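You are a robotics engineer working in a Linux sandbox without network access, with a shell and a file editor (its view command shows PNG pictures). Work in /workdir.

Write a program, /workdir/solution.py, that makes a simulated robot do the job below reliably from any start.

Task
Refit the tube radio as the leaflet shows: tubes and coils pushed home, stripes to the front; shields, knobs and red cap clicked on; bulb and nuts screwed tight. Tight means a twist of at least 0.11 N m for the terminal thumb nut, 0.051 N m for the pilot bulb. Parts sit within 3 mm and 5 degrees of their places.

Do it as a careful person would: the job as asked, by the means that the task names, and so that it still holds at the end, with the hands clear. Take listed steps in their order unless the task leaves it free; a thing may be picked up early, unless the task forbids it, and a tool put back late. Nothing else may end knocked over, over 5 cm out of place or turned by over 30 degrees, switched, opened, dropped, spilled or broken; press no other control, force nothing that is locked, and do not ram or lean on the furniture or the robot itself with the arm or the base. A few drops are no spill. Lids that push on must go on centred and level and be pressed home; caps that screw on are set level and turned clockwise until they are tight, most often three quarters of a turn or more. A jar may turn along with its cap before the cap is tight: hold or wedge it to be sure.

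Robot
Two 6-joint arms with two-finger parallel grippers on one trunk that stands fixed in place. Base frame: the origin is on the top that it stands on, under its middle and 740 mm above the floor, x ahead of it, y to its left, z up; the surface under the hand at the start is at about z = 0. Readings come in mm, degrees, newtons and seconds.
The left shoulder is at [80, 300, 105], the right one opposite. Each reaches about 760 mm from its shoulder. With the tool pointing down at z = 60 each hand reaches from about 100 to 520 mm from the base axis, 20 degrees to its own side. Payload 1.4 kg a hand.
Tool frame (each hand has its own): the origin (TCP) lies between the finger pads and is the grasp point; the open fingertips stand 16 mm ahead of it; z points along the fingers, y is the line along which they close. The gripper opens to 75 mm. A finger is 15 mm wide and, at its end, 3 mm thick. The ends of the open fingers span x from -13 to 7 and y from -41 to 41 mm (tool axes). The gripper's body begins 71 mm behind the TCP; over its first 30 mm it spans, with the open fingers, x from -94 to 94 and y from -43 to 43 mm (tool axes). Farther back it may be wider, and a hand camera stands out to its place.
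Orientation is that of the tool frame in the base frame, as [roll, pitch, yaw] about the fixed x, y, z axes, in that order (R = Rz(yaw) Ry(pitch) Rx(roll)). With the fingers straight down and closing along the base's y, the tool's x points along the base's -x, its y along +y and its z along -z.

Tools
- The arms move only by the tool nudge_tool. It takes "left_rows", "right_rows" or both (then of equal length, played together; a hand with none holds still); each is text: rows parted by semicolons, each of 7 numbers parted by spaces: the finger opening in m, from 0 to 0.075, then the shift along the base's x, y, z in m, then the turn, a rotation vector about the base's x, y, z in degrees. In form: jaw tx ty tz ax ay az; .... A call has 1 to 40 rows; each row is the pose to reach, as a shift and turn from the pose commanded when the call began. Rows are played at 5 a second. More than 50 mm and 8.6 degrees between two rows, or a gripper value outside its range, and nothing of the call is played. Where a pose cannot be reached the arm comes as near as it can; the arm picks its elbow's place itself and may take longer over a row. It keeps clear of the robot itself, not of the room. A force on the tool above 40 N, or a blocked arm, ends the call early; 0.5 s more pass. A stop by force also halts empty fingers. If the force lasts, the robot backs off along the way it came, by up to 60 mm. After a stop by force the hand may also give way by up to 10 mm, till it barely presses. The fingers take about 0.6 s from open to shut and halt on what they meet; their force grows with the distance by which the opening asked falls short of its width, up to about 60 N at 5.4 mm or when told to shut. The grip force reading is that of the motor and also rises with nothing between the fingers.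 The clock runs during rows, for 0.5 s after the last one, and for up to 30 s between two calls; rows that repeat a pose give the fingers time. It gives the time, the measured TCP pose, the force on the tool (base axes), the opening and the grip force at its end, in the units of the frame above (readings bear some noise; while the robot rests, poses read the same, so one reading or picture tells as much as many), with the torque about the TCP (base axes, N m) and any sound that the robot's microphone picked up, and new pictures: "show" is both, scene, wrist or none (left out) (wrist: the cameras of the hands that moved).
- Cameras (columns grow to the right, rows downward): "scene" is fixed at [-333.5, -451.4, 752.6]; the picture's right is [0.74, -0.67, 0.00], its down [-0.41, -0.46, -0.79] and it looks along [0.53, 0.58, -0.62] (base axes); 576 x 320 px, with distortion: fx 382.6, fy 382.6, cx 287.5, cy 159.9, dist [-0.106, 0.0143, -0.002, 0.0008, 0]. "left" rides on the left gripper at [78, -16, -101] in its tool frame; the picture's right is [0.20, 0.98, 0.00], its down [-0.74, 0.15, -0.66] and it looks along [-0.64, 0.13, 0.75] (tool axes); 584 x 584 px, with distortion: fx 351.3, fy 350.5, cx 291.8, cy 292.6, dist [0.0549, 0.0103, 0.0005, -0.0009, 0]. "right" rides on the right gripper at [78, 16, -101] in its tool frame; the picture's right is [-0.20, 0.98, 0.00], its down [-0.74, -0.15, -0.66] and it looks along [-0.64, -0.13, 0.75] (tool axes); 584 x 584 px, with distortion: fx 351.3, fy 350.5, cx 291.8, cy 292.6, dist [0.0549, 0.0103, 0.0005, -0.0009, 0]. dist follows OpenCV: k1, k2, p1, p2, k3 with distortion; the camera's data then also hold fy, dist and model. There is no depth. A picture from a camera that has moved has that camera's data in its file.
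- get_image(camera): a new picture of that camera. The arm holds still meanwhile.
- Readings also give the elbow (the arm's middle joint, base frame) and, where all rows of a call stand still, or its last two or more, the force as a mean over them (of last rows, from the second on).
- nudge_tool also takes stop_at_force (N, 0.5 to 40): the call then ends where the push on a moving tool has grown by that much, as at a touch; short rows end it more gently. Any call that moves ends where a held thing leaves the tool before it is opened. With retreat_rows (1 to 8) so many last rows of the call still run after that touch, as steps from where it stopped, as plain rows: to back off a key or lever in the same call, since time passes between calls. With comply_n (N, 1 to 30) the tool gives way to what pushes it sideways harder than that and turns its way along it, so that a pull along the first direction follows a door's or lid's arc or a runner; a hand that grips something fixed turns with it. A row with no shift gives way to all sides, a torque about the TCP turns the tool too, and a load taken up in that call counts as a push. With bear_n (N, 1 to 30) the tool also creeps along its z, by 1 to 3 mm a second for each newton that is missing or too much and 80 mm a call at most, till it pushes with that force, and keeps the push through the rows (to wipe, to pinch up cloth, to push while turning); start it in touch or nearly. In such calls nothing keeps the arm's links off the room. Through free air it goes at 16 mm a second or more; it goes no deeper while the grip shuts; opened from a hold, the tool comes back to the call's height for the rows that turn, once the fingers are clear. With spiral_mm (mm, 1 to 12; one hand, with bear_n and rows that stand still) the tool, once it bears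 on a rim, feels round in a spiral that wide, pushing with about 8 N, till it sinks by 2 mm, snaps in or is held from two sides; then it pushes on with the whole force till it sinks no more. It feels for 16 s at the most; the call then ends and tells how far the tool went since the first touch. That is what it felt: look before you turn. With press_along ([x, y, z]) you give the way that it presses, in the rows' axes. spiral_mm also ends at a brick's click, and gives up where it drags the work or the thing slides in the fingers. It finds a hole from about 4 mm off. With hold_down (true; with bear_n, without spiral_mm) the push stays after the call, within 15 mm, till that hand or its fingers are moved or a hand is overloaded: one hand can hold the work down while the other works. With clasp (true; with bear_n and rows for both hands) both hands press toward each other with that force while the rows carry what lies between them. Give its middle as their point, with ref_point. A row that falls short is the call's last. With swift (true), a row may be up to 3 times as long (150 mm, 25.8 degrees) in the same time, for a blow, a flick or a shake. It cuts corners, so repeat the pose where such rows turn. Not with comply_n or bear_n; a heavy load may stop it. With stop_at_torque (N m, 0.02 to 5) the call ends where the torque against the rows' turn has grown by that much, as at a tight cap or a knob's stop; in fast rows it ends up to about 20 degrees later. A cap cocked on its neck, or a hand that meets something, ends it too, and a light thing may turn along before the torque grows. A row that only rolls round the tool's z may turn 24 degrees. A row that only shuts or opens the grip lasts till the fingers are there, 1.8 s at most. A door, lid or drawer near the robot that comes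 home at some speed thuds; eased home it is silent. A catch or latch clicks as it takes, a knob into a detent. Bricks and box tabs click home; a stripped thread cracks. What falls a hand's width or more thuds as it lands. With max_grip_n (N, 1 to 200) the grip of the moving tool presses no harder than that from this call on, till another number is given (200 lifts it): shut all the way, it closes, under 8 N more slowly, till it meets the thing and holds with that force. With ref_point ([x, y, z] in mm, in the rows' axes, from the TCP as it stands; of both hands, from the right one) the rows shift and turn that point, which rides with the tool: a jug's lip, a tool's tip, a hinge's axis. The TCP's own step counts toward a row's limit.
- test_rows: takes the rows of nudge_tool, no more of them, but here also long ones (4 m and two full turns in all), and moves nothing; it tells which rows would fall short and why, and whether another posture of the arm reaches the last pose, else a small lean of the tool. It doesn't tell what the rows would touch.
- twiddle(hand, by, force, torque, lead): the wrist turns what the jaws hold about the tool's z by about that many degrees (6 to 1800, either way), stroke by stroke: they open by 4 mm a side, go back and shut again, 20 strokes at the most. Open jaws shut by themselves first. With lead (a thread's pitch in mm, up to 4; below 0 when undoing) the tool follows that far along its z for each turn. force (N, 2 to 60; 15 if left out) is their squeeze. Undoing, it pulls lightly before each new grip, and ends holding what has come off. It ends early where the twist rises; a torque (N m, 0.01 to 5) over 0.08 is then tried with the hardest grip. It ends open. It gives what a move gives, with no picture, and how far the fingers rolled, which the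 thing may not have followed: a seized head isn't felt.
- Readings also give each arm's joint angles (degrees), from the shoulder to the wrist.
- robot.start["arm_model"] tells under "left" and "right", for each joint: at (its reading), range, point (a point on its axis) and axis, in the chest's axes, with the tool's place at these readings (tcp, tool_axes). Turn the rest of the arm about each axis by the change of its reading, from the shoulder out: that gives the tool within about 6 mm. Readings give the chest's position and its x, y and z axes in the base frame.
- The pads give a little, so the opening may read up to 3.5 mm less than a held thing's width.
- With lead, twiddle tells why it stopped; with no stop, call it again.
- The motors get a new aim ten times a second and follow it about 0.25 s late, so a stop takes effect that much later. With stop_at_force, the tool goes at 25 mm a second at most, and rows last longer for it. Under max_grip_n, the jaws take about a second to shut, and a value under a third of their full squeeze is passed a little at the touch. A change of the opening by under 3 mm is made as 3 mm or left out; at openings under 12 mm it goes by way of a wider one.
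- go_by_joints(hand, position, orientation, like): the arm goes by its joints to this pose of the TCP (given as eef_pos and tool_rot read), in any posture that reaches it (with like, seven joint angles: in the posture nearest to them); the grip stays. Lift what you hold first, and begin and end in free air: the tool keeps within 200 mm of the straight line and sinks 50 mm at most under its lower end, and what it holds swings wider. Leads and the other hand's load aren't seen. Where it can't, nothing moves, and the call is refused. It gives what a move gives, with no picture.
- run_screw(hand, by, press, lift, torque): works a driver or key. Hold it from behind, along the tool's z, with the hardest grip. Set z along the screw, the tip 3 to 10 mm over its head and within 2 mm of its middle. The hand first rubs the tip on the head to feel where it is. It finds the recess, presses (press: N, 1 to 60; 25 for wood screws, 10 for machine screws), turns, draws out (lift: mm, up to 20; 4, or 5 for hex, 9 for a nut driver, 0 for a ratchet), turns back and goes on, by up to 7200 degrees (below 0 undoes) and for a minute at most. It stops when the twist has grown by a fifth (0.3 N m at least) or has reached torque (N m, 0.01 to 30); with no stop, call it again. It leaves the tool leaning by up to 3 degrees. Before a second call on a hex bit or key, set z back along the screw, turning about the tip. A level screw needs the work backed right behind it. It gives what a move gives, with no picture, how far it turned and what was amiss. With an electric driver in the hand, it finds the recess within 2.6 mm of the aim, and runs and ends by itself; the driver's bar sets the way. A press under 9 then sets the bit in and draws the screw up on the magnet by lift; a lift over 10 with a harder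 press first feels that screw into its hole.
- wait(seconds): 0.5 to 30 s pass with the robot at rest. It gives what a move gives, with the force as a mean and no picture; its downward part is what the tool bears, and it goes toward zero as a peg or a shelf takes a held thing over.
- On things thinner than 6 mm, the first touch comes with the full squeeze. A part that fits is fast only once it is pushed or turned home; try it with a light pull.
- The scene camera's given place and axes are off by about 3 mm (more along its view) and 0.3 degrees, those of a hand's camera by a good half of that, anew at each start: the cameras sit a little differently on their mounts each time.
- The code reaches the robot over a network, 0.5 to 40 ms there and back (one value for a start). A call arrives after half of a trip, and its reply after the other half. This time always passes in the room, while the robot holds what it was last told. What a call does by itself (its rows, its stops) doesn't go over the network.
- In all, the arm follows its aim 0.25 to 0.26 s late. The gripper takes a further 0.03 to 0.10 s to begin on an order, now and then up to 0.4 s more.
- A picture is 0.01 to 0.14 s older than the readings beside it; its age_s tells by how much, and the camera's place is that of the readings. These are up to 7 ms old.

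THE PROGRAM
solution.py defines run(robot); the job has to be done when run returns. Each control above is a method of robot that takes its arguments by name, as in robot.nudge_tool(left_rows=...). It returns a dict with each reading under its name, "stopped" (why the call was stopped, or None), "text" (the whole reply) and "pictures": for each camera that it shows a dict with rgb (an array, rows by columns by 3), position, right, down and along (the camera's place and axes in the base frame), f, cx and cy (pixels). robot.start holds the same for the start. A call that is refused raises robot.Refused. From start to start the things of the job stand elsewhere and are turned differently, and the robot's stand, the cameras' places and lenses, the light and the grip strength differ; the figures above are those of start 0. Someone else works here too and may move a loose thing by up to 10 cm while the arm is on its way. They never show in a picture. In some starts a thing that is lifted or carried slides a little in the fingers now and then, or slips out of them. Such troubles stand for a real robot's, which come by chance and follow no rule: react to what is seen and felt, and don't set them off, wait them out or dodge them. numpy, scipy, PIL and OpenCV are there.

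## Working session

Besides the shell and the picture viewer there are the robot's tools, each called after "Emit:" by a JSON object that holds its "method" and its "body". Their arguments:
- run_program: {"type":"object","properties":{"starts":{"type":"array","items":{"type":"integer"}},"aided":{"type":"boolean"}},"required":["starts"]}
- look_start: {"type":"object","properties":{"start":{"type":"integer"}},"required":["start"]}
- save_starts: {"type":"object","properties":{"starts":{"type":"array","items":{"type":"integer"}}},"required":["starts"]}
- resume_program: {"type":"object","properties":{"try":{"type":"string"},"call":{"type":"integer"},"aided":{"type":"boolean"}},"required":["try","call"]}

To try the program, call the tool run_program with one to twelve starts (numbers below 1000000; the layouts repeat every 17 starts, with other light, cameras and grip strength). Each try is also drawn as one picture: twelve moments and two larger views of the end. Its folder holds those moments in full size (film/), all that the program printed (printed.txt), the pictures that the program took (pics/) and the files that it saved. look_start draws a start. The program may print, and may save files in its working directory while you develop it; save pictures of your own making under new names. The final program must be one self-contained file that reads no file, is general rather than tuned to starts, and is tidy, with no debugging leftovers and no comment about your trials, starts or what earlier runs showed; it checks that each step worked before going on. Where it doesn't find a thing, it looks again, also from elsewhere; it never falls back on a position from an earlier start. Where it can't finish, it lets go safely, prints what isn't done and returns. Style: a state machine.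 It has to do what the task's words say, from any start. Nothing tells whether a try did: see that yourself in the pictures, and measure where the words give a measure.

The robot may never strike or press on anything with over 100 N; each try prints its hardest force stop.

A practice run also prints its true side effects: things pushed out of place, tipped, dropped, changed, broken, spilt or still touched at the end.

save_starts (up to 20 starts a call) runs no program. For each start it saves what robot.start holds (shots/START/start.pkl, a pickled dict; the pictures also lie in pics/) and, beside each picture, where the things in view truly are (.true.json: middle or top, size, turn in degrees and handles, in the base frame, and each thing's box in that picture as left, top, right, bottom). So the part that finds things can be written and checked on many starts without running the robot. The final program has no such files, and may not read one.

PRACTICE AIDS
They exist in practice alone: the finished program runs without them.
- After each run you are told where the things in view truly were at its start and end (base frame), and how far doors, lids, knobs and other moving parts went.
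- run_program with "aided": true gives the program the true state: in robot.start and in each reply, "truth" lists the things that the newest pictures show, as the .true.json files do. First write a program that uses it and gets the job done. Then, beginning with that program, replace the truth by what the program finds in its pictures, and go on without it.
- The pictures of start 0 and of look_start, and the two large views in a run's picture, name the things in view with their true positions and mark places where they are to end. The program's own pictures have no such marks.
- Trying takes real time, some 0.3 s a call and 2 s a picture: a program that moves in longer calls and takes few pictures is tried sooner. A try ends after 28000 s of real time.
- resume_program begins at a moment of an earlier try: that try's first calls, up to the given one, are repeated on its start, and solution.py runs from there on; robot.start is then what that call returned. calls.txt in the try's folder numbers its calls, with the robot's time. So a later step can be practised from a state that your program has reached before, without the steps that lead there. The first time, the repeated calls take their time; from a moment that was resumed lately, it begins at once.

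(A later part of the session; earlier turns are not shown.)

```bash
cd /workdir/src; cat 70_planning* 80_handling*
```

```text
# ---------------------------------------------------------------------------------- planning
# A hold is the pose of the tool in a part's frame. Costs are tables over arm, spin about the
# part's axis and hold; they are infinite where the hand cannot be.

PITCHES = np.r_[-150:-90:20, -90:-60:15, -60:61:6, 75:91:15, 110:171:20]
REGRIP = 7.0  # the cost of setting a part down and taking it anew


@lru_cache(None)
def holds(kind):
    axes = rot(1, -PITCHES) @ FINGERS_DOWN
    return SPINS[:, None] @ np.concatenate([pose(height * UP - depth * axes[..., 2], axes)
                                            for height, depth in kind.grips])


def hovering(tool, top):
    """The tool lifted till its fingers are clear of a part's top."""
    return shifted(tool, np.maximum(top - tool[..., 2, 3] + 30, 32)[..., None] * UP)


def shortfall(value, wanted, scale):
    return (np.maximum(wanted - value, 0) / scale) ** 2


def access_costs(arm, tools, top, opening, blocks, slack=0.0):
    """The cost of coming straight down to each tool pose; slack eases what counts as too tight."""
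    spheres = hand_spheres(arm.hand, round(opening))
    height = (tools[..., 2, :3] @ spheres[:, :3].T - spheres[:, 3]).min(-1) + tools[..., 2, 3]
    slant = np.abs(tools[..., 2, 1])
    costs = np.where((height + slack > 0.5) & (slant < 0.45 + slack), shortfall(height, 3, 2) + 25 * slant ** 2, np.inf)
    for stage in (hovering(tools, top), tools):
        open_ = np.isfinite(costs)
        joints = arm.model.joints(stage[open_])
        margin, room = joint_room(joints), np.full(len(joints), -np.inf)
        reached = margin > max(2 - slack, 0)
        room[reached] = arm.room(joints[reached], blocks, opening)[0]
        costs[open_] += np.where(room + slack > 1.5, shortfall(margin, 12, 7) + shortfall(room, 11, 4), np.inf)
    return costs


def fastening_costs(arm, kind, home, hold):
    """Screws need the tool in line; a push needs a stiff posture, and a stripe must show."""
    if kind.twist:
        return np.where(angle_between(hold[..., :3, 2], -UP) < 5, 0, np.inf)
    lever = length((hold @ (-44, 0, -200, 1))[..., :2])
    costs = (lever / 70) ** 2 + (np.nan_to_num(flex(arm.hand, home @ hold, home[:3, 3])) / 0.2) ** 2
    blind = np.abs(heading(-hold @ (78, 0, -101, 1)))
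    return costs + bool(kind.stripe) * shortfall(-blind, -25, 14)


class Planner:
    """Finds the next move of a part: to its socket, or to a place where a new grip helps."""

    def __init__(self, bench, part, home, shunned):
        """shunned: tool poses at which something went wrong."""
        self.bench, self.part, self.kind, self.home = bench, part, part.kind, home
        self.holds, self.shunned = holds(self.kind), shunned
        self.blocks = {arm: bench.blocks(arm, part) for arm in bench.arms}

    def costs(self, frame, rise=0.0):
        top = self.kind.extent(frame)[1] + rise
        tools = frame @ self.holds
        extra = np.repeat(np.arange(len(self.kind.grips)), len(PITCHES)) / 4
        for tool in self.shunned:
            alike = np.sum(tools[..., :3, :3] * tool[:3, :3], (-1, -2)) > 2.8
            extra = extra + 5 * alike * (length(tools[..., :3, 3] - tool[:3, 3]) < 50)
        return np.array([access_costs(arm, tools, top, self.kind.opening, blocks) + extra
                         for arm, blocks in self.blocks.items()], np.float32)

    def turns(self, costs):
        """The costs for each turn of a striped part about its axis; others need only the best."""
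        if self.kind.stripe:
            return np.array([np.roll(costs, -turn, 1) for turn in range(len(SPINS))])
        return costs.min(1, keepdims=True)[None]

    def stations(self):
        """Free places on the table, each with the ways in which the part may rest there."""
        spots = np.mgrid[60:520:20, -640:641:20, 25:26].reshape(3, -1).T.astype(float)
        room = gaps_at(spots, self.bench.blocks(None, self.part), 100.0)
        reach = [length((spots - shoulder)[:, :2]) for shoulder in SHOULDER.values()]
        awkward = [np.abs(distance - 330) / 8 for distance in (*reach, np.max(reach, 0))]
        upright, lying, _ = self.kind.rests
        rests = [upright] if self.kind is not BULB else []
        if self.part.frame[2, 2] < 0.7:
            rests += list(SPINS[::4] @ lying)
        for unease in awkward * 3:
            best = np.argmax(room - unease - 1000 * (room < self.kind.height / 2 + 15))
            if room[best] >= self.kind.height / 2 + 15:
                yield from (pose(spots[best] * [1, 1, 0]) @ rest for rest in rests)
                room[length(spots - spots[best]) < 110] = 0

    def next_move(self):
        """The cost, the arm, its hold, the part's next frame and whether that is the socket."""
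        kind = self.kind
        taking = self.costs(self.part.frame)
        fastening = np.array([fastening_costs(arm, kind, self.home, self.holds) for arm in self.bench.arms])
        if self.part.step:
            arm, spin, hold = np.unravel_index(np.argmin(taking + fastening), taking.shape)
            return ((taking + fastening).min(), self.bench.arms[arm], self.holds[spin, hold],
                    self.part.frame, True)
        frames, tables = [self.home], [self.costs(self.home, kind.rise)]
        if not kind.pins:
            fastening = np.minimum(fastening, REGRIP + np.min(self.costs(self.home) + fastening))
        ahead = self.turns(tables[0] + fastening)[0]
        target, turn = np.zeros((2, *ahead.shape), int)
        if np.min(taking + ahead) > np.min(taking) + np.min(ahead) + REGRIP * (1 + (kind is BULB)):
            frames += self.stations()
            tables += [self.costs(frame) for frame in frames[1:]]
        for index in list(range(1, len(frames))) * 3:
            there = self.turns(tables[index])
            through = there + REGRIP + (there + ahead).min((1, 2, 3), keepdims=True)
            better = through.min(0) < ahead
            target[better], turn[better] = index, through.argmin(0)[better]
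            ahead = np.minimum(ahead, through.min(0))
        total = taking + ahead
        arm, spin, hold = np.unravel_index(np.argmin(total), total.shape)
        index, turn = (table[arm, spin % table.shape[1], hold] for table in (target, turn))
        if not kind.stripe:
            turn = np.argmin(tables[index][arm, :, hold]) - spin
        return (total.min(), self.bench.arms[arm], self.holds[spin, hold],
                frames[index] @ SPINS[turn], index == 0)
# ---------------------------------------------------------------------------------- handling

class Grip:
    """One part in one hand, from the approach to the release."""

    def __init__(self, bench, part, arm, hold):
        self.bench, self.part, self.kind, self.arm = bench, part, part.kind, arm
        self.origin = self.target = part.frame
        self.planned = self.anchor = self.hold = hold  # anchor: as it was taken, or last slipped

    @property
    def frame(self):
        """Where the held part is."""
        return self.arm.tool @ inverse(self.hold)

    @property
    def height(self):
        return self.frame[2, 3] - self.target[2, 3]

    @property
    def holding(self):
        return self.arm.jaw == 0 and self.arm.width > 0.8 * self.kind.radius

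    @property
    def clicked(self):
        return 'snap' in self.arm.heard or 'click' in self.arm.heard

    def over(self, height):
        """The tool's pose with the part this high over its target."""
        return shifted(self.target, height * UP) @ self.hold

    def hover(self, rise=0.0):
        return hovering(self.over(0), self.kind.extent(self.target)[1] + rise)

    # Picking up.

    def refit(self, spread, reaches):
        """Correct the place of the part at rest by a picture from this hand; gives its sureness."""
        part, view = self.part, self.arm.look()
        blocks = self.bench.blocks(None, part)
        part.frame = match_part(self.kind, part.frame, [view], spread, reaches, blocks).frame
        if self.kind.stripe and not part.step:
            self.bench.views.append(view)
            part.frame, part.stripe_seen = find_stripe(self.kind, part.frame, self.bench.views, blocks)
        self.origin = self.target = part.frame
        return sureness(self.kind, part.frame, [view], blocks)

    def approach(self):
        """Hover over the part; False if it lies otherwise than planned."""
        arm, planned = self.arm, self.target
        arm.jaw = self.kind.opening
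        self.bench.go(arm, arm.model.joints(self.hover()))
        if self.refit(on_table(3, 2 * self.part.lying), (12, 8, 4, 2)) < 0.18 and not self.part.step:
            raise Trouble(f'the {self.kind.name} does not show under the hand')
        change = twist_between(planned, self.target)
        return length(change[:3]) < 6 and length(change[3:]) < 10

    def take(self):
        arm = self.arm
        arm.trim = np.maximum(self.hover()[2, 3] - arm.tool[2, 3], 0) * UP
        arm.settle(self.hover(-10), tries=1)
        if length(arm.settle(self.over(0))) > 3:
            raise Trouble(f'the fingers do not get round the {self.kind.name}')
        self.refit(on_table(1.5, 2 * self.part.lying, 0.5), (6, 3, 2))
        self.close()

    def close(self):
        """Shut the fingers, which draws the part to their middle and squares it."""
        arm = self.arm
        pinch = pose(self.hold[2, 3] * UP)
        held = inverse(arm.tool) @ self.target @ pinch
        arm.set_jaw(0, max_grip_n=200)
        if not 1.3 * self.kind.radius < arm.width < 2 * self.kind.radius + 3:
            arm.set_jaw(self.kind.opening)
            raise Trouble(f'the fingers missed the {self.kind.name}')
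        square = np.degrees(np.cross(held[:3, 2], unit(held[:3, 2] * (1, 0, 1))))
        self.anchor = self.hold = pinch @ inverse(twisted(held, np.r_[0, -held[1, 3], 0, square]))
        arm.heard = ''

    def lift(self):
        self.arm.load = moved_spheres(inverse(self.hold), self.kind.spheres())
        self.arm.glide(self.over(15), 30)
        self.arm.glide(self.hover())
        self.measure(self.arm.look())

    def play_in_fingers(self, slide, swing):
        """The spread of a part that may slide and swing between the pads."""
        tool = self.arm.tool
        turns = tool[:3, :3] * (0.6, swing, 0.6)
        lever = placed(self.frame, self.kind.middle) - tool[:3, 3]
        return np.block([[tool[:3, :3] * (slide, 0.5, slide), np.radians(np.cross(turns.T, lever).T)],
                         [np.zeros((3, 3)), turns]])

    def measure(self, view):
        """Find how the part sits in the fingers."""
        kind, tool = self.kind, self.arm.tool
        if not self.holding:
            raise Trouble(f'the {kind.name} has slipped out of the fingers')
        blocks = self.bench.blocks(None, self.part)
        frame = tool @ inverse(self.anchor)
        match = match_part(kind, frame, [view], self.play_in_fingers(0.7, 1.5), (6, 4, 2), blocks)
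        wide = self.play_in_fingers(4, 8)
        slipped = max((match_part(kind, frame, [view], wide, (10, 6, 3, 2), blocks, wide[:, ::2] @ slip)
                       for slip in itertools.product((-1.2, 0, 1.2), repeat=3)), key=lambda other: other.found)
        if slipped.found > 1.25 * match.found + 3 and slipped.share > match.share + 0.12:
            match, self.anchor = slipped, inverse(slipped.frame) @ tool
        frame = match.frame
        if kind.stripe:
            turned_frame, shows = find_stripe(kind, frame, [view], blocks)
            if shows:
                self.anchor = inverse(turned_frame) @ frame @ self.anchor
                frame, self.part.stripe_seen = turned_frame, True
        self.hold, self.part.frame = inverse(frame) @ tool, frame
        self.arm.load = moved_spheres(inverse(self.hold), kind.spheres())
        return match

    # Carrying and setting down.

    def carry(self, target, rise=0.0):
        arm, kind = self.arm, self.kind
        cost = access_costs(arm, (target @ self.hold)[None], kind.extent(target)[1] + rise, kind.opening,
                            self.bench.blocks(arm, self.part), 3)
        if target is not self.origin and not np.isfinite(cost[0]):
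            raise Trouble(f'the {kind.name} sits awkwardly in the fingers')
        self.target = target
        self.bench.go(arm, arm.model.joints(self.hover(rise)), self.part)

    def line_up(self, height, within=0.45):
        return self.arm.settle(self.over(height), placed(inverse(self.hold), -self.kind.pins * UP), within)

    def set_down(self):
        self.measure(self.arm.look())
        over_holder = gaps_at(self.target[:3, 3], self.bench.holders) < 3
        self.line_up(5 + self.kind.pins * over_holder, 0.8)
        self.arm.glide(self.over(-3), 15)

    def rise(self, rise=0.0):
        """Go straight up if the hand is down at its target."""
        tool, hover = self.arm.tool, self.hover(rise)
        if length((tool - hover)[:2, 3]) < 30 and tool[2, 3] < hover[2, 3] - 3:
            self.arm.glide(shifted(tool, (hover - tool)[2, 3] * UP))
            self.arm.hang_free()

    def release(self):
        arm = self.arm
        if self.holding:
            with suppress(Trouble):
                arm.glide(arm.tool)
            self.part.frame = self.target
        arm.set_jaw(self.kind.opening)
        arm.load = arm.load[:0]
        self.rise()

    def abandon(self):
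        """Lower what is still in the hand till it rests on something, and let go."""
        if self.holding:
            lowest = self.kind.extent(self.frame)[0]
            self.arm.send(line(self.arm.aim, shifted(self.arm.aim, -lowest * UP), 40), stop_at_force=12)
            self.target = self.frame
            self.release()

    # Fitting.

    def sight(self, home):
        """Measure the part and the plate in one picture."""
        view = self.arm.look()
        self.measure(view)
        self.target = self.bench.as_seen(view, home)

    def feel(self, height, reach):
        """Stir the part's foot on its socket in a widening spiral."""
        offsets = ring(np.linspace(0, reach, 9 * reach + 10), 0, 40 * np.arange(9 * reach + 10))
        foot = placed(self.frame, -self.kind.pins * UP)
        self.arm.play([self.arm.aim_for(shifted(self.over(height), offset), 0.15 * offset, foot)
                       for offset in offsets])

    def push(self, force):
        self.arm.glide(self.over(self.height), 20, -force * UP, self.frame[:3, 3])

    def ease(self):
        """Take the load off, so that the arm reads true."""
        for force in (3, 1):
            self.push(force)

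    def insert(self, home):
        """Get the part started in its socket."""
        kind, arm = self.kind, self.arm
        gap = kind.entry - kind.seat
        self.sight(home)
        if kind.stripe and not self.part.stripe_seen:
            raise Trouble(f'the stripe of the {kind.name} does not show')
        if kind.clear > kind.entry:
            self.line_up(kind.clear - kind.seat + 5, 1)
        arm.heard, give = '', 0.05 + 1.2 * flex(arm.hand, self.over(gap), home[:3, 3])
        for reach in (0, 1, 2, 0, 2, 3, 4, 5):
            arm.glide(self.over(gap + 12))
            self.sight(home)
            self.line_up(gap + 3)
            arm.glide(self.over(gap - 4), 20)
            if reach:
                self.feel(gap - 4, reach)
            for force in (5, 8, 11, 14):
                self.push(force)
                if self.clicked or self.height < gap - 3.5 - give * force:
                    return
            self.ease()
        raise Trouble(f'the {kind.name} does not go into its place')

    def press(self):
        """Push harder and harder till the part clicks; whether it did."""
        for force in range(8, 37, 4):
            self.push(force)
            if self.clicked:
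                break
        self.ease()
        return self.clicked

    def turning_range(self):
        """The least and the greatest turn of the hand about the part from where it is."""
        turns = np.arange(-240, 241, 8)
        joints = self.arm.model.joints(self.target @ pose(axes=rot(2, turns)) @ self.hold)
        free = joint_room(joints) > 3
        blocks = self.bench.blocks(self.arm, self.part)
        free[free] = self.arm.room(joints[free], blocks, self.kind.opening)[0] > 3
        blocked = np.r_[turns[~free], -248, 248]
        return blocked[blocked < 0].max() + 8, blocked[blocked > 0].min() - 8

    def screw(self):
        """Turn the part clockwise, stroke by stroke; whether it got tight."""
        kind, arm, level, stops = self.kind, self.arm, self.height, 0
        height, depth = kind.grips[0]
        self.hold = pose((height + depth) * UP, rot(2, heading(-self.hold[:3, 0])) @ FINGERS_DOWN)
        least, most = self.turning_range()

        def turn():
            middle = (least + most) / 2
            return middle + wrapped(heading((self.frame @ inverse(self.target))[:3, 0]) - middle)

        def tools(turns):
            return shifted(self.target, level * UP) @ pose(axes=rot(2, turns)) @ self.hold

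        def stroke_to(end, step, force):
            turns = np.linspace(turn(), end, int(abs(end - turn()) / step) + 2)[1:]
            return [arm.aim_for(tool, -force * UP) for tool in tools(turns)]

        for _ in range(6 + 4000 // max(most - least, 60)):
            arm.set_jaw(kind.opening)
            arm.play(stroke_to(most, 18, 0), swift=True)
            arm.settle(tools(most), within=0.9, tries=3)
            seen = match_part(kind, shifted(self.target, level * UP), [arm.look()], on_table(0.3, 0, 2), (8, 4, 2))
            level = np.clip(seen.frame[2, 3] - self.target[2, 3], -0.5, kind.entry - kind.seat)
            arm.set_jaw(0, max_grip_n=round(4000 * kind.twist / kind.radius))
            if not self.holding:
                raise Trouble(f'the {kind.name} is no longer between the fingers')
            reason = arm.send(stroke_to(least, 4 if stops else 7, 3), stop_at_torque=1.5 * kind.twist)
            stops = stops + 1 if 'torque' in reason and most - turn() < 35 else 0
            if stops == 2:
                return True
        return False
```

```bash
cd /workdir/src; cat 90_job* 44_finding*
```

```text
# ------------------------------------------------------------------------- the state machine

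State = Enum('State', 'SURVEY CHOOSE SEARCH INSPECT PLAN PICK SET_DOWN INSERT FASTEN CHECK '
                      'RECOVER FINISH DONE')


class Job:
    """Each state is a method that gives the next state; a Trouble leads to RECOVER."""
    MOST_TROUBLES, MOST_MOVES = 10, 24  # for one step

    def __init__(self, robot):
        self.robot, self.bench = robot, Bench(robot)
        self.done, self.troubles, self.moves = [], Counter(), Counter()
        self.shunned, self.lost_at = [], []
        self.step = self.part = self.grip = self.goal = None
        self.to_socket = False

    @property
    def kind(self):
        return self.step[0]

    @property
    def home(self):
        return self.bench.chassis @ pose((*self.step[1], self.kind.seat))

    def run(self):
        state = State.SURVEY
        while state is not State.DONE:
            try:
                state = getattr(self, state.name.lower())()
            except (Trouble, self.robot.Refused) as trouble:
                print(f'{state.name}: {trouble}.')
                self.troubles[self.step] += 1
                state = State.RECOVER if self.troubles[self.step] <= self.MOST_TROUBLES else State.FINISH

    def survey(self):
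        bench = self.bench
        if bench.chassis is None:
            bench.find_radio()
        for arm in bench.arms:
            bench.calibrate(arm)
        bench.measure_table(25)
        bench.fixtures[-1] = find_leaflet(bench.views, bench.chassis) or bench.fixtures[-1]
        bench.explore()
        bench.seek(list(bench.missing()), [bench.chassis[:3, 3]], 16)
        return State.CHOOSE

    def choose(self):
        """The next step of the leaflet; where the order is free, awkward parts come last."""
        def candidates(step):
            wanted = sum(other[0] is step[0] for other in STEPS if other not in self.done)
            return [part for part in self.bench.parts if part.step is step] or self.bench.loose(step[0])[:wanted]

        groups = [[step for step in group if step not in self.done] for group in LEAFLET]
        if not any(groups):
            return State.FINISH
        self.step = min(next(filter(None, groups)),
                        key=lambda step: (self.troubles[step] // 2, any(part.lying for part in candidates(step))))
        parts = candidates(self.step)
        if not parts:
            return State.SEARCH
        self.part = parts[self.troubles[self.step] // 2 % len(parts)]
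        return State.PLAN if self.part.step else State.INSPECT

    def lose(self, place):
        """Strike the part off the list and look round its last place."""
        print(f'The {self.kind.name} is not where it was.')
        self.bench.parts = [part for part in self.bench.parts if part is not self.part]
        self.lost_at.append(place * (1, 1, 0))
        self.bench.views = []
        for side in (-1, 1):
            self.bench.look_at(self.lost_at[-1] + 20 * UP, np.array([0, 0.3 * side, 1]), (280, 330))
        self.bench.take_stock(place, 170)
        return State.SEARCH

    def search(self):
        bench, places = self.bench, self.lost_at or [self.bench.chassis[:3, 3]]
        if not bench.seek([self.kind], places, 12):
            bench.views = []
            bench.explore()
            if not bench.seek([self.kind], places, 20):
                self.troubles[self.step] += 4
                raise Trouble(f'the {self.kind.name} is not to be found')
        return State.CHOOSE

    def inspect(self):
        self.moves[self.step] += 1
        if self.moves[self.step] > self.MOST_MOVES:
            return State.FINISH
        part = self.bench.inspect(self.part)
        if part is None:
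            return self.lose(self.part.middle)
        self.part = part
        if self.kind.stripe:
            self.bench.seek_stripe(part)
        return State.PLAN

    def plan(self):
        self.moves[self.step] += 1
        if self.moves[self.step] > self.MOST_MOVES:
            return State.FINISH
        planner = Planner(self.bench, self.part, self.home, self.shunned)
        cost, arm, hold, self.goal, self.to_socket = planner.next_move()
        if not np.isfinite(cost):
            raise Trouble(f'no hand gets at the {self.kind.name}')
        self.grip = Grip(self.bench, self.part, arm, hold)
        return State.PICK

    def pick(self):
        if not self.grip.approach():
            return State.PLAN
        self.grip.take()
        if self.part.step:
            self.grip.target = shifted(self.grip.target, (self.home - self.grip.target)[2, 3] * UP)
            return State.FASTEN
        self.grip.lift()
        return State.INSERT if self.to_socket else State.SET_DOWN

    def set_down(self):
        self.grip.carry(self.goal)
        self.grip.set_down()
        self.grip.release()
        self.grip = None
        return State.INSPECT

    def insert(self):
        grip = self.grip
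        grip.carry(self.goal, self.kind.rise)
        grip.insert(self.goal)
        self.part.step = self.step
        if self.kind.pins or grip.clicked or fastening_costs(grip.arm, self.kind, self.goal, grip.planned) <= REGRIP:
            return State.FASTEN
        grip.ease()
        grip.release()
        return State.CHECK

    def fasten(self):
        if self.kind.twist:
            self.grip.ease()
        self.part.fast |= self.grip.screw() if self.kind.twist else self.grip.press()
        self.part.fastenings += 1
        self.grip.release()
        return State.CHECK

    def check(self):
        """A part is done when it is fast and the pictures do not show it standing out, or when,
        after the hardest push, they show it all the way down."""
        bench, part, heights = self.bench, self.part, []
        bench.views, self.grip = [self.grip.arm.look()], None
        for side in (0, -1, 1):
            view = bench.look_at(part.middle, np.array([-1, side, 1.2]), part=part) if side else bench.views[0]
            heights += [height for height in [view and bench.gauge(part, self.home, view)] if height is not None]
            if heights and (part.fast and min(heights) < 2.5 or not part.fastenings):
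                break
        pressed_home = part.fastenings and not self.kind.twist and heights and np.median(heights) < 1
        if pressed_home or part.fast and (len(heights) < 2 or min(heights) < 2.5):
            part.frame = self.home
            self.done.append(self.step)
            self.shunned, self.lost_at = [], []
            return State.CHOOSE
        if not heights:
            return self.lose(part.middle)
        part.frame = shifted(self.home, np.median(heights) * UP)
        return State.PLAN

    def let_go(self):
        """Put a carried part back, open the hand and take it clear."""
        grip = self.grip
        if grip.holding and len(grip.arm.load) and not self.part.step:
            grip.rise(self.kind.rise * self.to_socket)
            grip.carry(grip.origin)
            grip.set_down()
        grip.release()

    def recover(self):
        grip = self.grip
        if grip is None:
            return State.CHOOSE if self.step else State.SURVEY
        dropped, place = len(grip.arm.load) and not grip.holding, grip.frame[:3, 3]
        if not dropped:
            self.shunned.append(grip.over(0))
        self.let_go()
        if self.part.step:
            return State.CHECK
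        self.grip = None
        return self.lose(place) if dropped else State.CHOOSE

    def finish(self):
        failures = Trouble, self.robot.Refused
        if self.grip:
            with suppress(*failures):
                self.let_go()
            with suppress(*failures):
                self.grip.abandon()
        for arm in self.bench.arms:
            with suppress(*failures):
                self.bench.park(arm)
        left = [step[0].name for step in STEPS if step not in self.done]
        print('Not done: ' + ', '.join(left) + '.' if left else 'The radio is refitted.')
        return State.DONE


def run(robot):
    Job(robot).run()
# ------------------------------------------------------------------ finding things in pictures

def on_table(shift, turn, height=0.0, tilt=0.0):
    """The spread of a thing that rests on something level."""
    spread = np.diag([shift, shift, height, tilt, tilt, turn])
    return spread[:, spread.any(0)]


def spotted(frames, points):
    """The same points in each of many frames."""
    return points @ np.swapaxes(frames[:, :3, :3], 1, 2) + frames[:, None, :3, 3]


def find_leaflet(views, chassis):
    """The block taken by the sheet that leans back behind the chassis; None if it does not show."""
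    def sheet(y, up):
        return np.stack(np.broadcast_arrays(0.45 * up, y, 0.89 * up), -1).reshape(-1, 3)

    along, up, ends = np.linspace(-195, 195, 9), np.arange(15, 150, 25), np.array([[-1], [1]])
    paper = np.r_[sheet(along, 10), sheet(ends * 200, up)]
    table = np.r_[sheet(along, 0) - (10, 0, 0), sheet(ends * 222, up)]
    colours = np.repeat([bits(LIGHT), bits('table wood')], [len(paper), len(table)])
    behind = placed(chassis, sheet(1.5 * along, 60) + (180, 0, -PLATE_HEIGHT))
    blocks = chassis_blocks(chassis)[:2]
    views = sorted(views, key=lambda view: -view.sees(behind, blocks).sum() / length(view.eye - behind[4]))[:12]

    def score(frames):
        points = spotted(frames, np.r_[paper, table])
        return np.tanh(sum(agreement(view, points, colours) * view.sees(points, blocks) for view in views) / 3).mean(1)

    def contour(frame, view):
        edges = joined([stroke(*sheet(ends * 210, 0), -UP, LIGHT, 'table', 60)]
                       + [stroke(*sheet(y, np.array([0, 280])), (0, y, 0), LIGHT, 'any', 30) for y in (-210, 210)])
        return only(edges, in_sight(placed(frame, edges[0]), view.eye, blocks))

    frames = np.array([search(score, chassis @ pose((x, 0, -PLATE_HEIGHT)), on_table(1, 1) * (15, 70, 5), 5, 200)
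                       for x in (125, 160, 195, 230)])
    scores = score(frames)
    if scores.max() < 0.3:
        return None
    frame = match_edges(views, contour, frames[np.argmax(scores)], on_table(8, 2), (10, 6, 4), 4).frame
    return Block(frame @ pose(axes=rot(1, 26)), (-2, -213, 0), (150, 213, 300))


def colour_share(views, points, colours, far=700):
    """The share of the pictures in which each point has one of its colours; NaN if none shows it."""
    votes, seen = np.zeros((2, *points.shape[:-1]))
    for view in views:
        weight = np.maximum(1 - length(points - view.eye) / far, 0) ** 2
        classes = view.classes_at(view.project(points))
        votes += weight * (classes & colours > 0)
        seen += weight * (classes > 0)
    return votes / np.where(seen > 0.03, seen, np.nan)


def table_grid(walls, step, place=(0, 0), radius=np.inf):
    back, left, right = (wall.frame[i, 3] + sign * (wall.half[i] + 45)
                         for wall, i, sign in zip(walls, (0, 1, 1), (-1, -1, 1)))
    low, high = np.clip(np.add.outer((-radius, radius), place[:2]), (-20, right), (back, left))
    return np.dstack(np.mgrid[low[0]:high[0] + 2 * step:step, low[1]:high[1] + 2 * step:step, :1])


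def boxes_round(mask, grid, least, height):
    """A block over each patch of a mask that covers at least so many square mm."""
    labels, count = ndimage.label(mask)
    step, blocks = grid[1, 0, 0] - grid[0, 0, 0], []
    for patch in (grid[labels == label + 1] for label in range(count)):
        if len(patch) * step ** 2 >= least:
            middle, size, turn = cv2.minAreaRect(np.float32(patch[:, :2]))
            half = (np.array(size) + step) / 2
            blocks.append(Block(pose((*middle, 0), rot(2, turn)), (*-half, 0), (*half, height)))
    return blocks


def find_holders(views, walls):
    grid = table_grid(walls, 4)
    wood = colour_share(views, grid + HOLDER_HEIGHT * UP, bits('wood')) > 0.4
    wood = ndimage.binary_closing(ndimage.binary_opening(wood), iterations=4)
    wood &= colour_share(views, grid + HOLDER_HEIGHT * UP, bits('table')) < 0.25
    return boxes_round(ndimage.binary_opening(ndimage.binary_fill_holes(wood), np.ones((2, 2))),
                       grid, 4000, HOLDER_HEIGHT)


def find_clutter(views, walls, blocks):
    """Blocks over all else that is tall and covers a good piece of the table."""
    grid = table_grid(walls, 8)
    low, high = (colour_share(views, grid + height * UP, bits('table'), 1000) < 0.3 for height in (0, 60))
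    low[low] = gaps_at(grid[low], blocks) > 20
    tall = low & high
    tall[tall] = np.any([view.sees(grid[tall], blocks) for view in views], 0)
    tall = ndimage.binary_dilation(ndimage.binary_opening(tall, np.ones((5, 5))), iterations=6, mask=low)
    return boxes_round(ndimage.binary_dilation(tall, iterations=2), grid, 1500, 185)


def best_views(views, point, size, blocks, count=4):
    """Near pictures that show a point and its surroundings, from differing directions."""
    around = point + np.r_[ring(size, 0, np.arange(0, 360, 90)), [(0, 0, 0), (0, 0, size)]]
    views = [view for view in views if length(view.eye - point) < 560 and view.classes_at(view.project(point))]
    worth = np.array([view.sees(around, blocks).mean() ** 3 * 300 / length(view.eye - point) for view in views])
    rays, chosen = unit(np.reshape([view.eye for view in views], (-1, 3)) - point), []
    while len(chosen) < count and worth.max(initial=0) > 0.15:
        best = np.argmax(worth)
        chosen.append(views[best])
        worth *= np.minimum(angle_between(rays, rays[best]) / 35, 1)
    return chosen


def likeness(kind, frames, views):
    """From 0 to 1: how well the colours in and round each frame suit a part of this kind."""
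    points, normals, colours, weights = kind.skin
    points, normals = spotted(frames, points), normals @ np.swapaxes(frames[:, :3, :3], 1, 2)
    sums = np.zeros((4, len(frames)))
    for view in views:
        facing = np.sum(normals * unit(view.eye - points), -1)
        inside, outside = (view.classes_at(view.project(points + reach * normals))
                           for reach in (0, 2.5 + kind.radius / 6))
        face = weights * np.maximum(facing - 0.15, 0) * (inside > 0)
        rim = weights * np.maximum(0.4 - np.abs(facing), 0) * (outside > 0)
        apart = 0.5 * (outside & colours == 0) + 0.5 * (outside & bits('table wood') > 0)
        sums += [terms.sum(1) for terms in (face * (inside & colours > 0), face, rim * apart, rim)]
    sums[1::2] += weights.sum() * np.array([[0.01], [0.002]])
    return sums[0] / sums[1] * (0.2 + 0.8 * sums[2] / sums[3])


def match_part(kind, frame, views, spread, reaches, blocks=(), start=np.zeros(6)):
    """Fit a part by its edges; the turns of the spread and the first twist are about its middle."""
    def contour(centred, view):
        points, *rest = kind.contour(placed(inverse(centred), view.eye) + kind.middle)
        points = points - kind.middle
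        return only((points, *rest), in_sight(placed(centred, points), view.eye, blocks))
    match = match_edges(views, contour, frame @ pose(kind.middle), spread, reaches, start=start)
    match.frame = match.frame @ pose(-kind.middle)
    return match


def find_stripe(kind, frame, views, blocks):
    """The frame turned so that its stripe is where the pictures show or hide it, and whether
    it shows."""
    colours, top = kind.stripe
    radius, angles = kind.corners[1, 0], np.arange(180, 540)
    points = placed(frame, ring(radius, np.linspace(3, top - 2, 7)[:, None], angles))
    normals = ring(1, 0, angles) @ frame[:3, :3].T
    width = int(np.degrees(4 / radius))
    contrast, seen = np.zeros((2, 360))
    for view in views:
        facing = np.median(np.sum(normals * unit(view.eye - points), -1) * view.sees(points, blocks), 0)
        green = cv2.remap(view.rgb[..., 1], np.float32(view.project(points)), None, cv2.INTER_LINEAR)
        shade = ndimage.uniform_filter1d(np.log(green + 8.0), width // 2 | 1, mode='wrap')
        shade *= 1 if colours == LIGHT else -1
        flanks = np.maximum(np.roll(shade, width, 1), np.roll(shade, -width, 1))
        contrast = np.maximum(contrast, np.median(shade - flanks, 0) * (facing > 0.35))
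        seen += facing > 0.5
    if contrast.max() < 0.3:
        hidden = np.argmin(ndimage.gaussian_filter1d(seen, 40, mode='wrap'))
        return frame @ pose(axes=rot(2, hidden * (seen[0] > 0))), False
    frame = frame @ pose(axes=rot(2, np.argmax(contrast)))
    sides = joined([stroke((-radius, y, 1), (-radius, y, top - 1), (0, y, 0), colours, 'any', 10) for y in (-2, 2)])
    return match_edges(views[-1:], lambda *_: sides, frame, np.r_[0, 0, 0, 2 * frame[:3, 2]][:, None], (3, 2)).frame, True


def sureness(kind, frame, views, blocks):
    """From 0 to 1: how well a part in this frame suits the pictures' colours and edges."""
    edges = [match_part(kind, frame, [view], on_table(1.5, 1, 1), (4, 2), blocks).share for view in views]
    return np.sqrt(likeness(kind, frame[None], views)[0]) * np.mean(edges)


def closer_fit(kind, frame, views, blocks, shift):
    """The best frame near the given one for a part at rest."""
    back, lying = pose(-kind.middle), abs(frame[2, 2]) < 0.7
    frame = search(lambda frames: likeness(kind, frames @ back, views), frame @ pose(kind.middle),
                   on_table(shift, 10 * lying), 3, 40) @ back
    return match_part(kind, frame, views, on_table(3, 5 * lying), (6, 3), blocks).frame


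def find_mast(views, frame, blocks):
    views = best_views(views, placed(frame, (40, 0, 30)), 30, blocks)
    return closer_fit(MAST_FOOT, frame, views, blocks, 8) if views else frame


def usualness(kind, frames):
    """Parts are seldom upside down, and tubes seldom lie."""
    return np.where(frames[..., 2, 2] < (0.7 if kind.glass else -0.7), 0.7, 1)


def guesses(kinds, views, grid, decks, blocks):
    """Rough frames of parts wherever something covers the table or a deck that stands on it."""
    spots, ground = grid.copy(), np.full(grid.shape[:2], bits('table'))
    for deck, colours in decks:
        over = deck.distance(grid + UP) < 0
        spots[over, 2] = deck.frame[2, 3] + deck.half[2]
        ground[over] |= bits(colours)
    covered = colour_share(views, spots + 7 * UP, ground) < 0.55
    covered[covered] = gaps_at(spots[covered] + 7 * UP, blocks) > 4
    depth = ndimage.distance_transform_edt(covered) * (grid[1, 0, 0] - grid[0, 0, 0])
    cells = np.argwhere(depth > 5)
    for tile in np.unique(cells // 12, axis=0):
        inside = cells[(cells // 12 == tile).all(1)]
        places, depths = spots[tuple(inside.T)], depth[tuple(inside.T)]
        seeing = best_views(views, places[np.argmax(depths)] + 15 * UP, 14, blocks)
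        for kind in kinds if seeing else ():
            tried = places[(inside % (1 + (kind.radius > 10)) == 0).all(1) & (depths > kind.radius / 3)]
            upright, lying, inverted = kind.rests
            sunk = tried - kind.pins * UP * (tried[:, 2:] == HOLDER_HEIGHT)
            for frames in (pose(sunk) @ upright, pose(tried)[:, None] @ [inverted, *SPINS[::3] @ lying]):
                frames = frames.reshape(-1, 4, 4)
                middles = spotted(frames, kind.middle[None])[:, 0]
                frames = frames[colour_share(seeing, middles, np.bitwise_or.reduce(kind.colours)) > 0.2]
                if len(frames):
                    scores = likeness(kind, frames, seeing) * usualness(kind, frames)
                    yield scores.max(), kind, frames[np.argmax(scores)]


def sightings(kinds, views, grid, decks, blocks):
    """Likely parts of these kinds; several may claim the same place."""
    rough = sorted(guesses(kinds, views, grid, decks, blocks), key=lambda guess: -guess[0])
    for kind in kinds:
        for frame in [frame for score, other, frame in rough if other is kind and score > 0.15][:12]:
            seeing = best_views(views, placed(frame, kind.middle), kind.radius, blocks)
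            for turn in (0, 180)[:bool(seeing) * (1 + (abs(frame[2, 2]) < 0.7))]:
                start = twisted(frame @ pose(kind.middle), np.r_[np.zeros(5), turn]) @ pose(-kind.middle)
                found = closer_fit(kind, start, seeing, blocks, kind.radius / 4)
                trust = usualness(kind, found) * (1 - 0.25 / len(seeing) ** 2)
                yield Part(kind, found, trust * sureness(kind, found, seeing, blocks))
```

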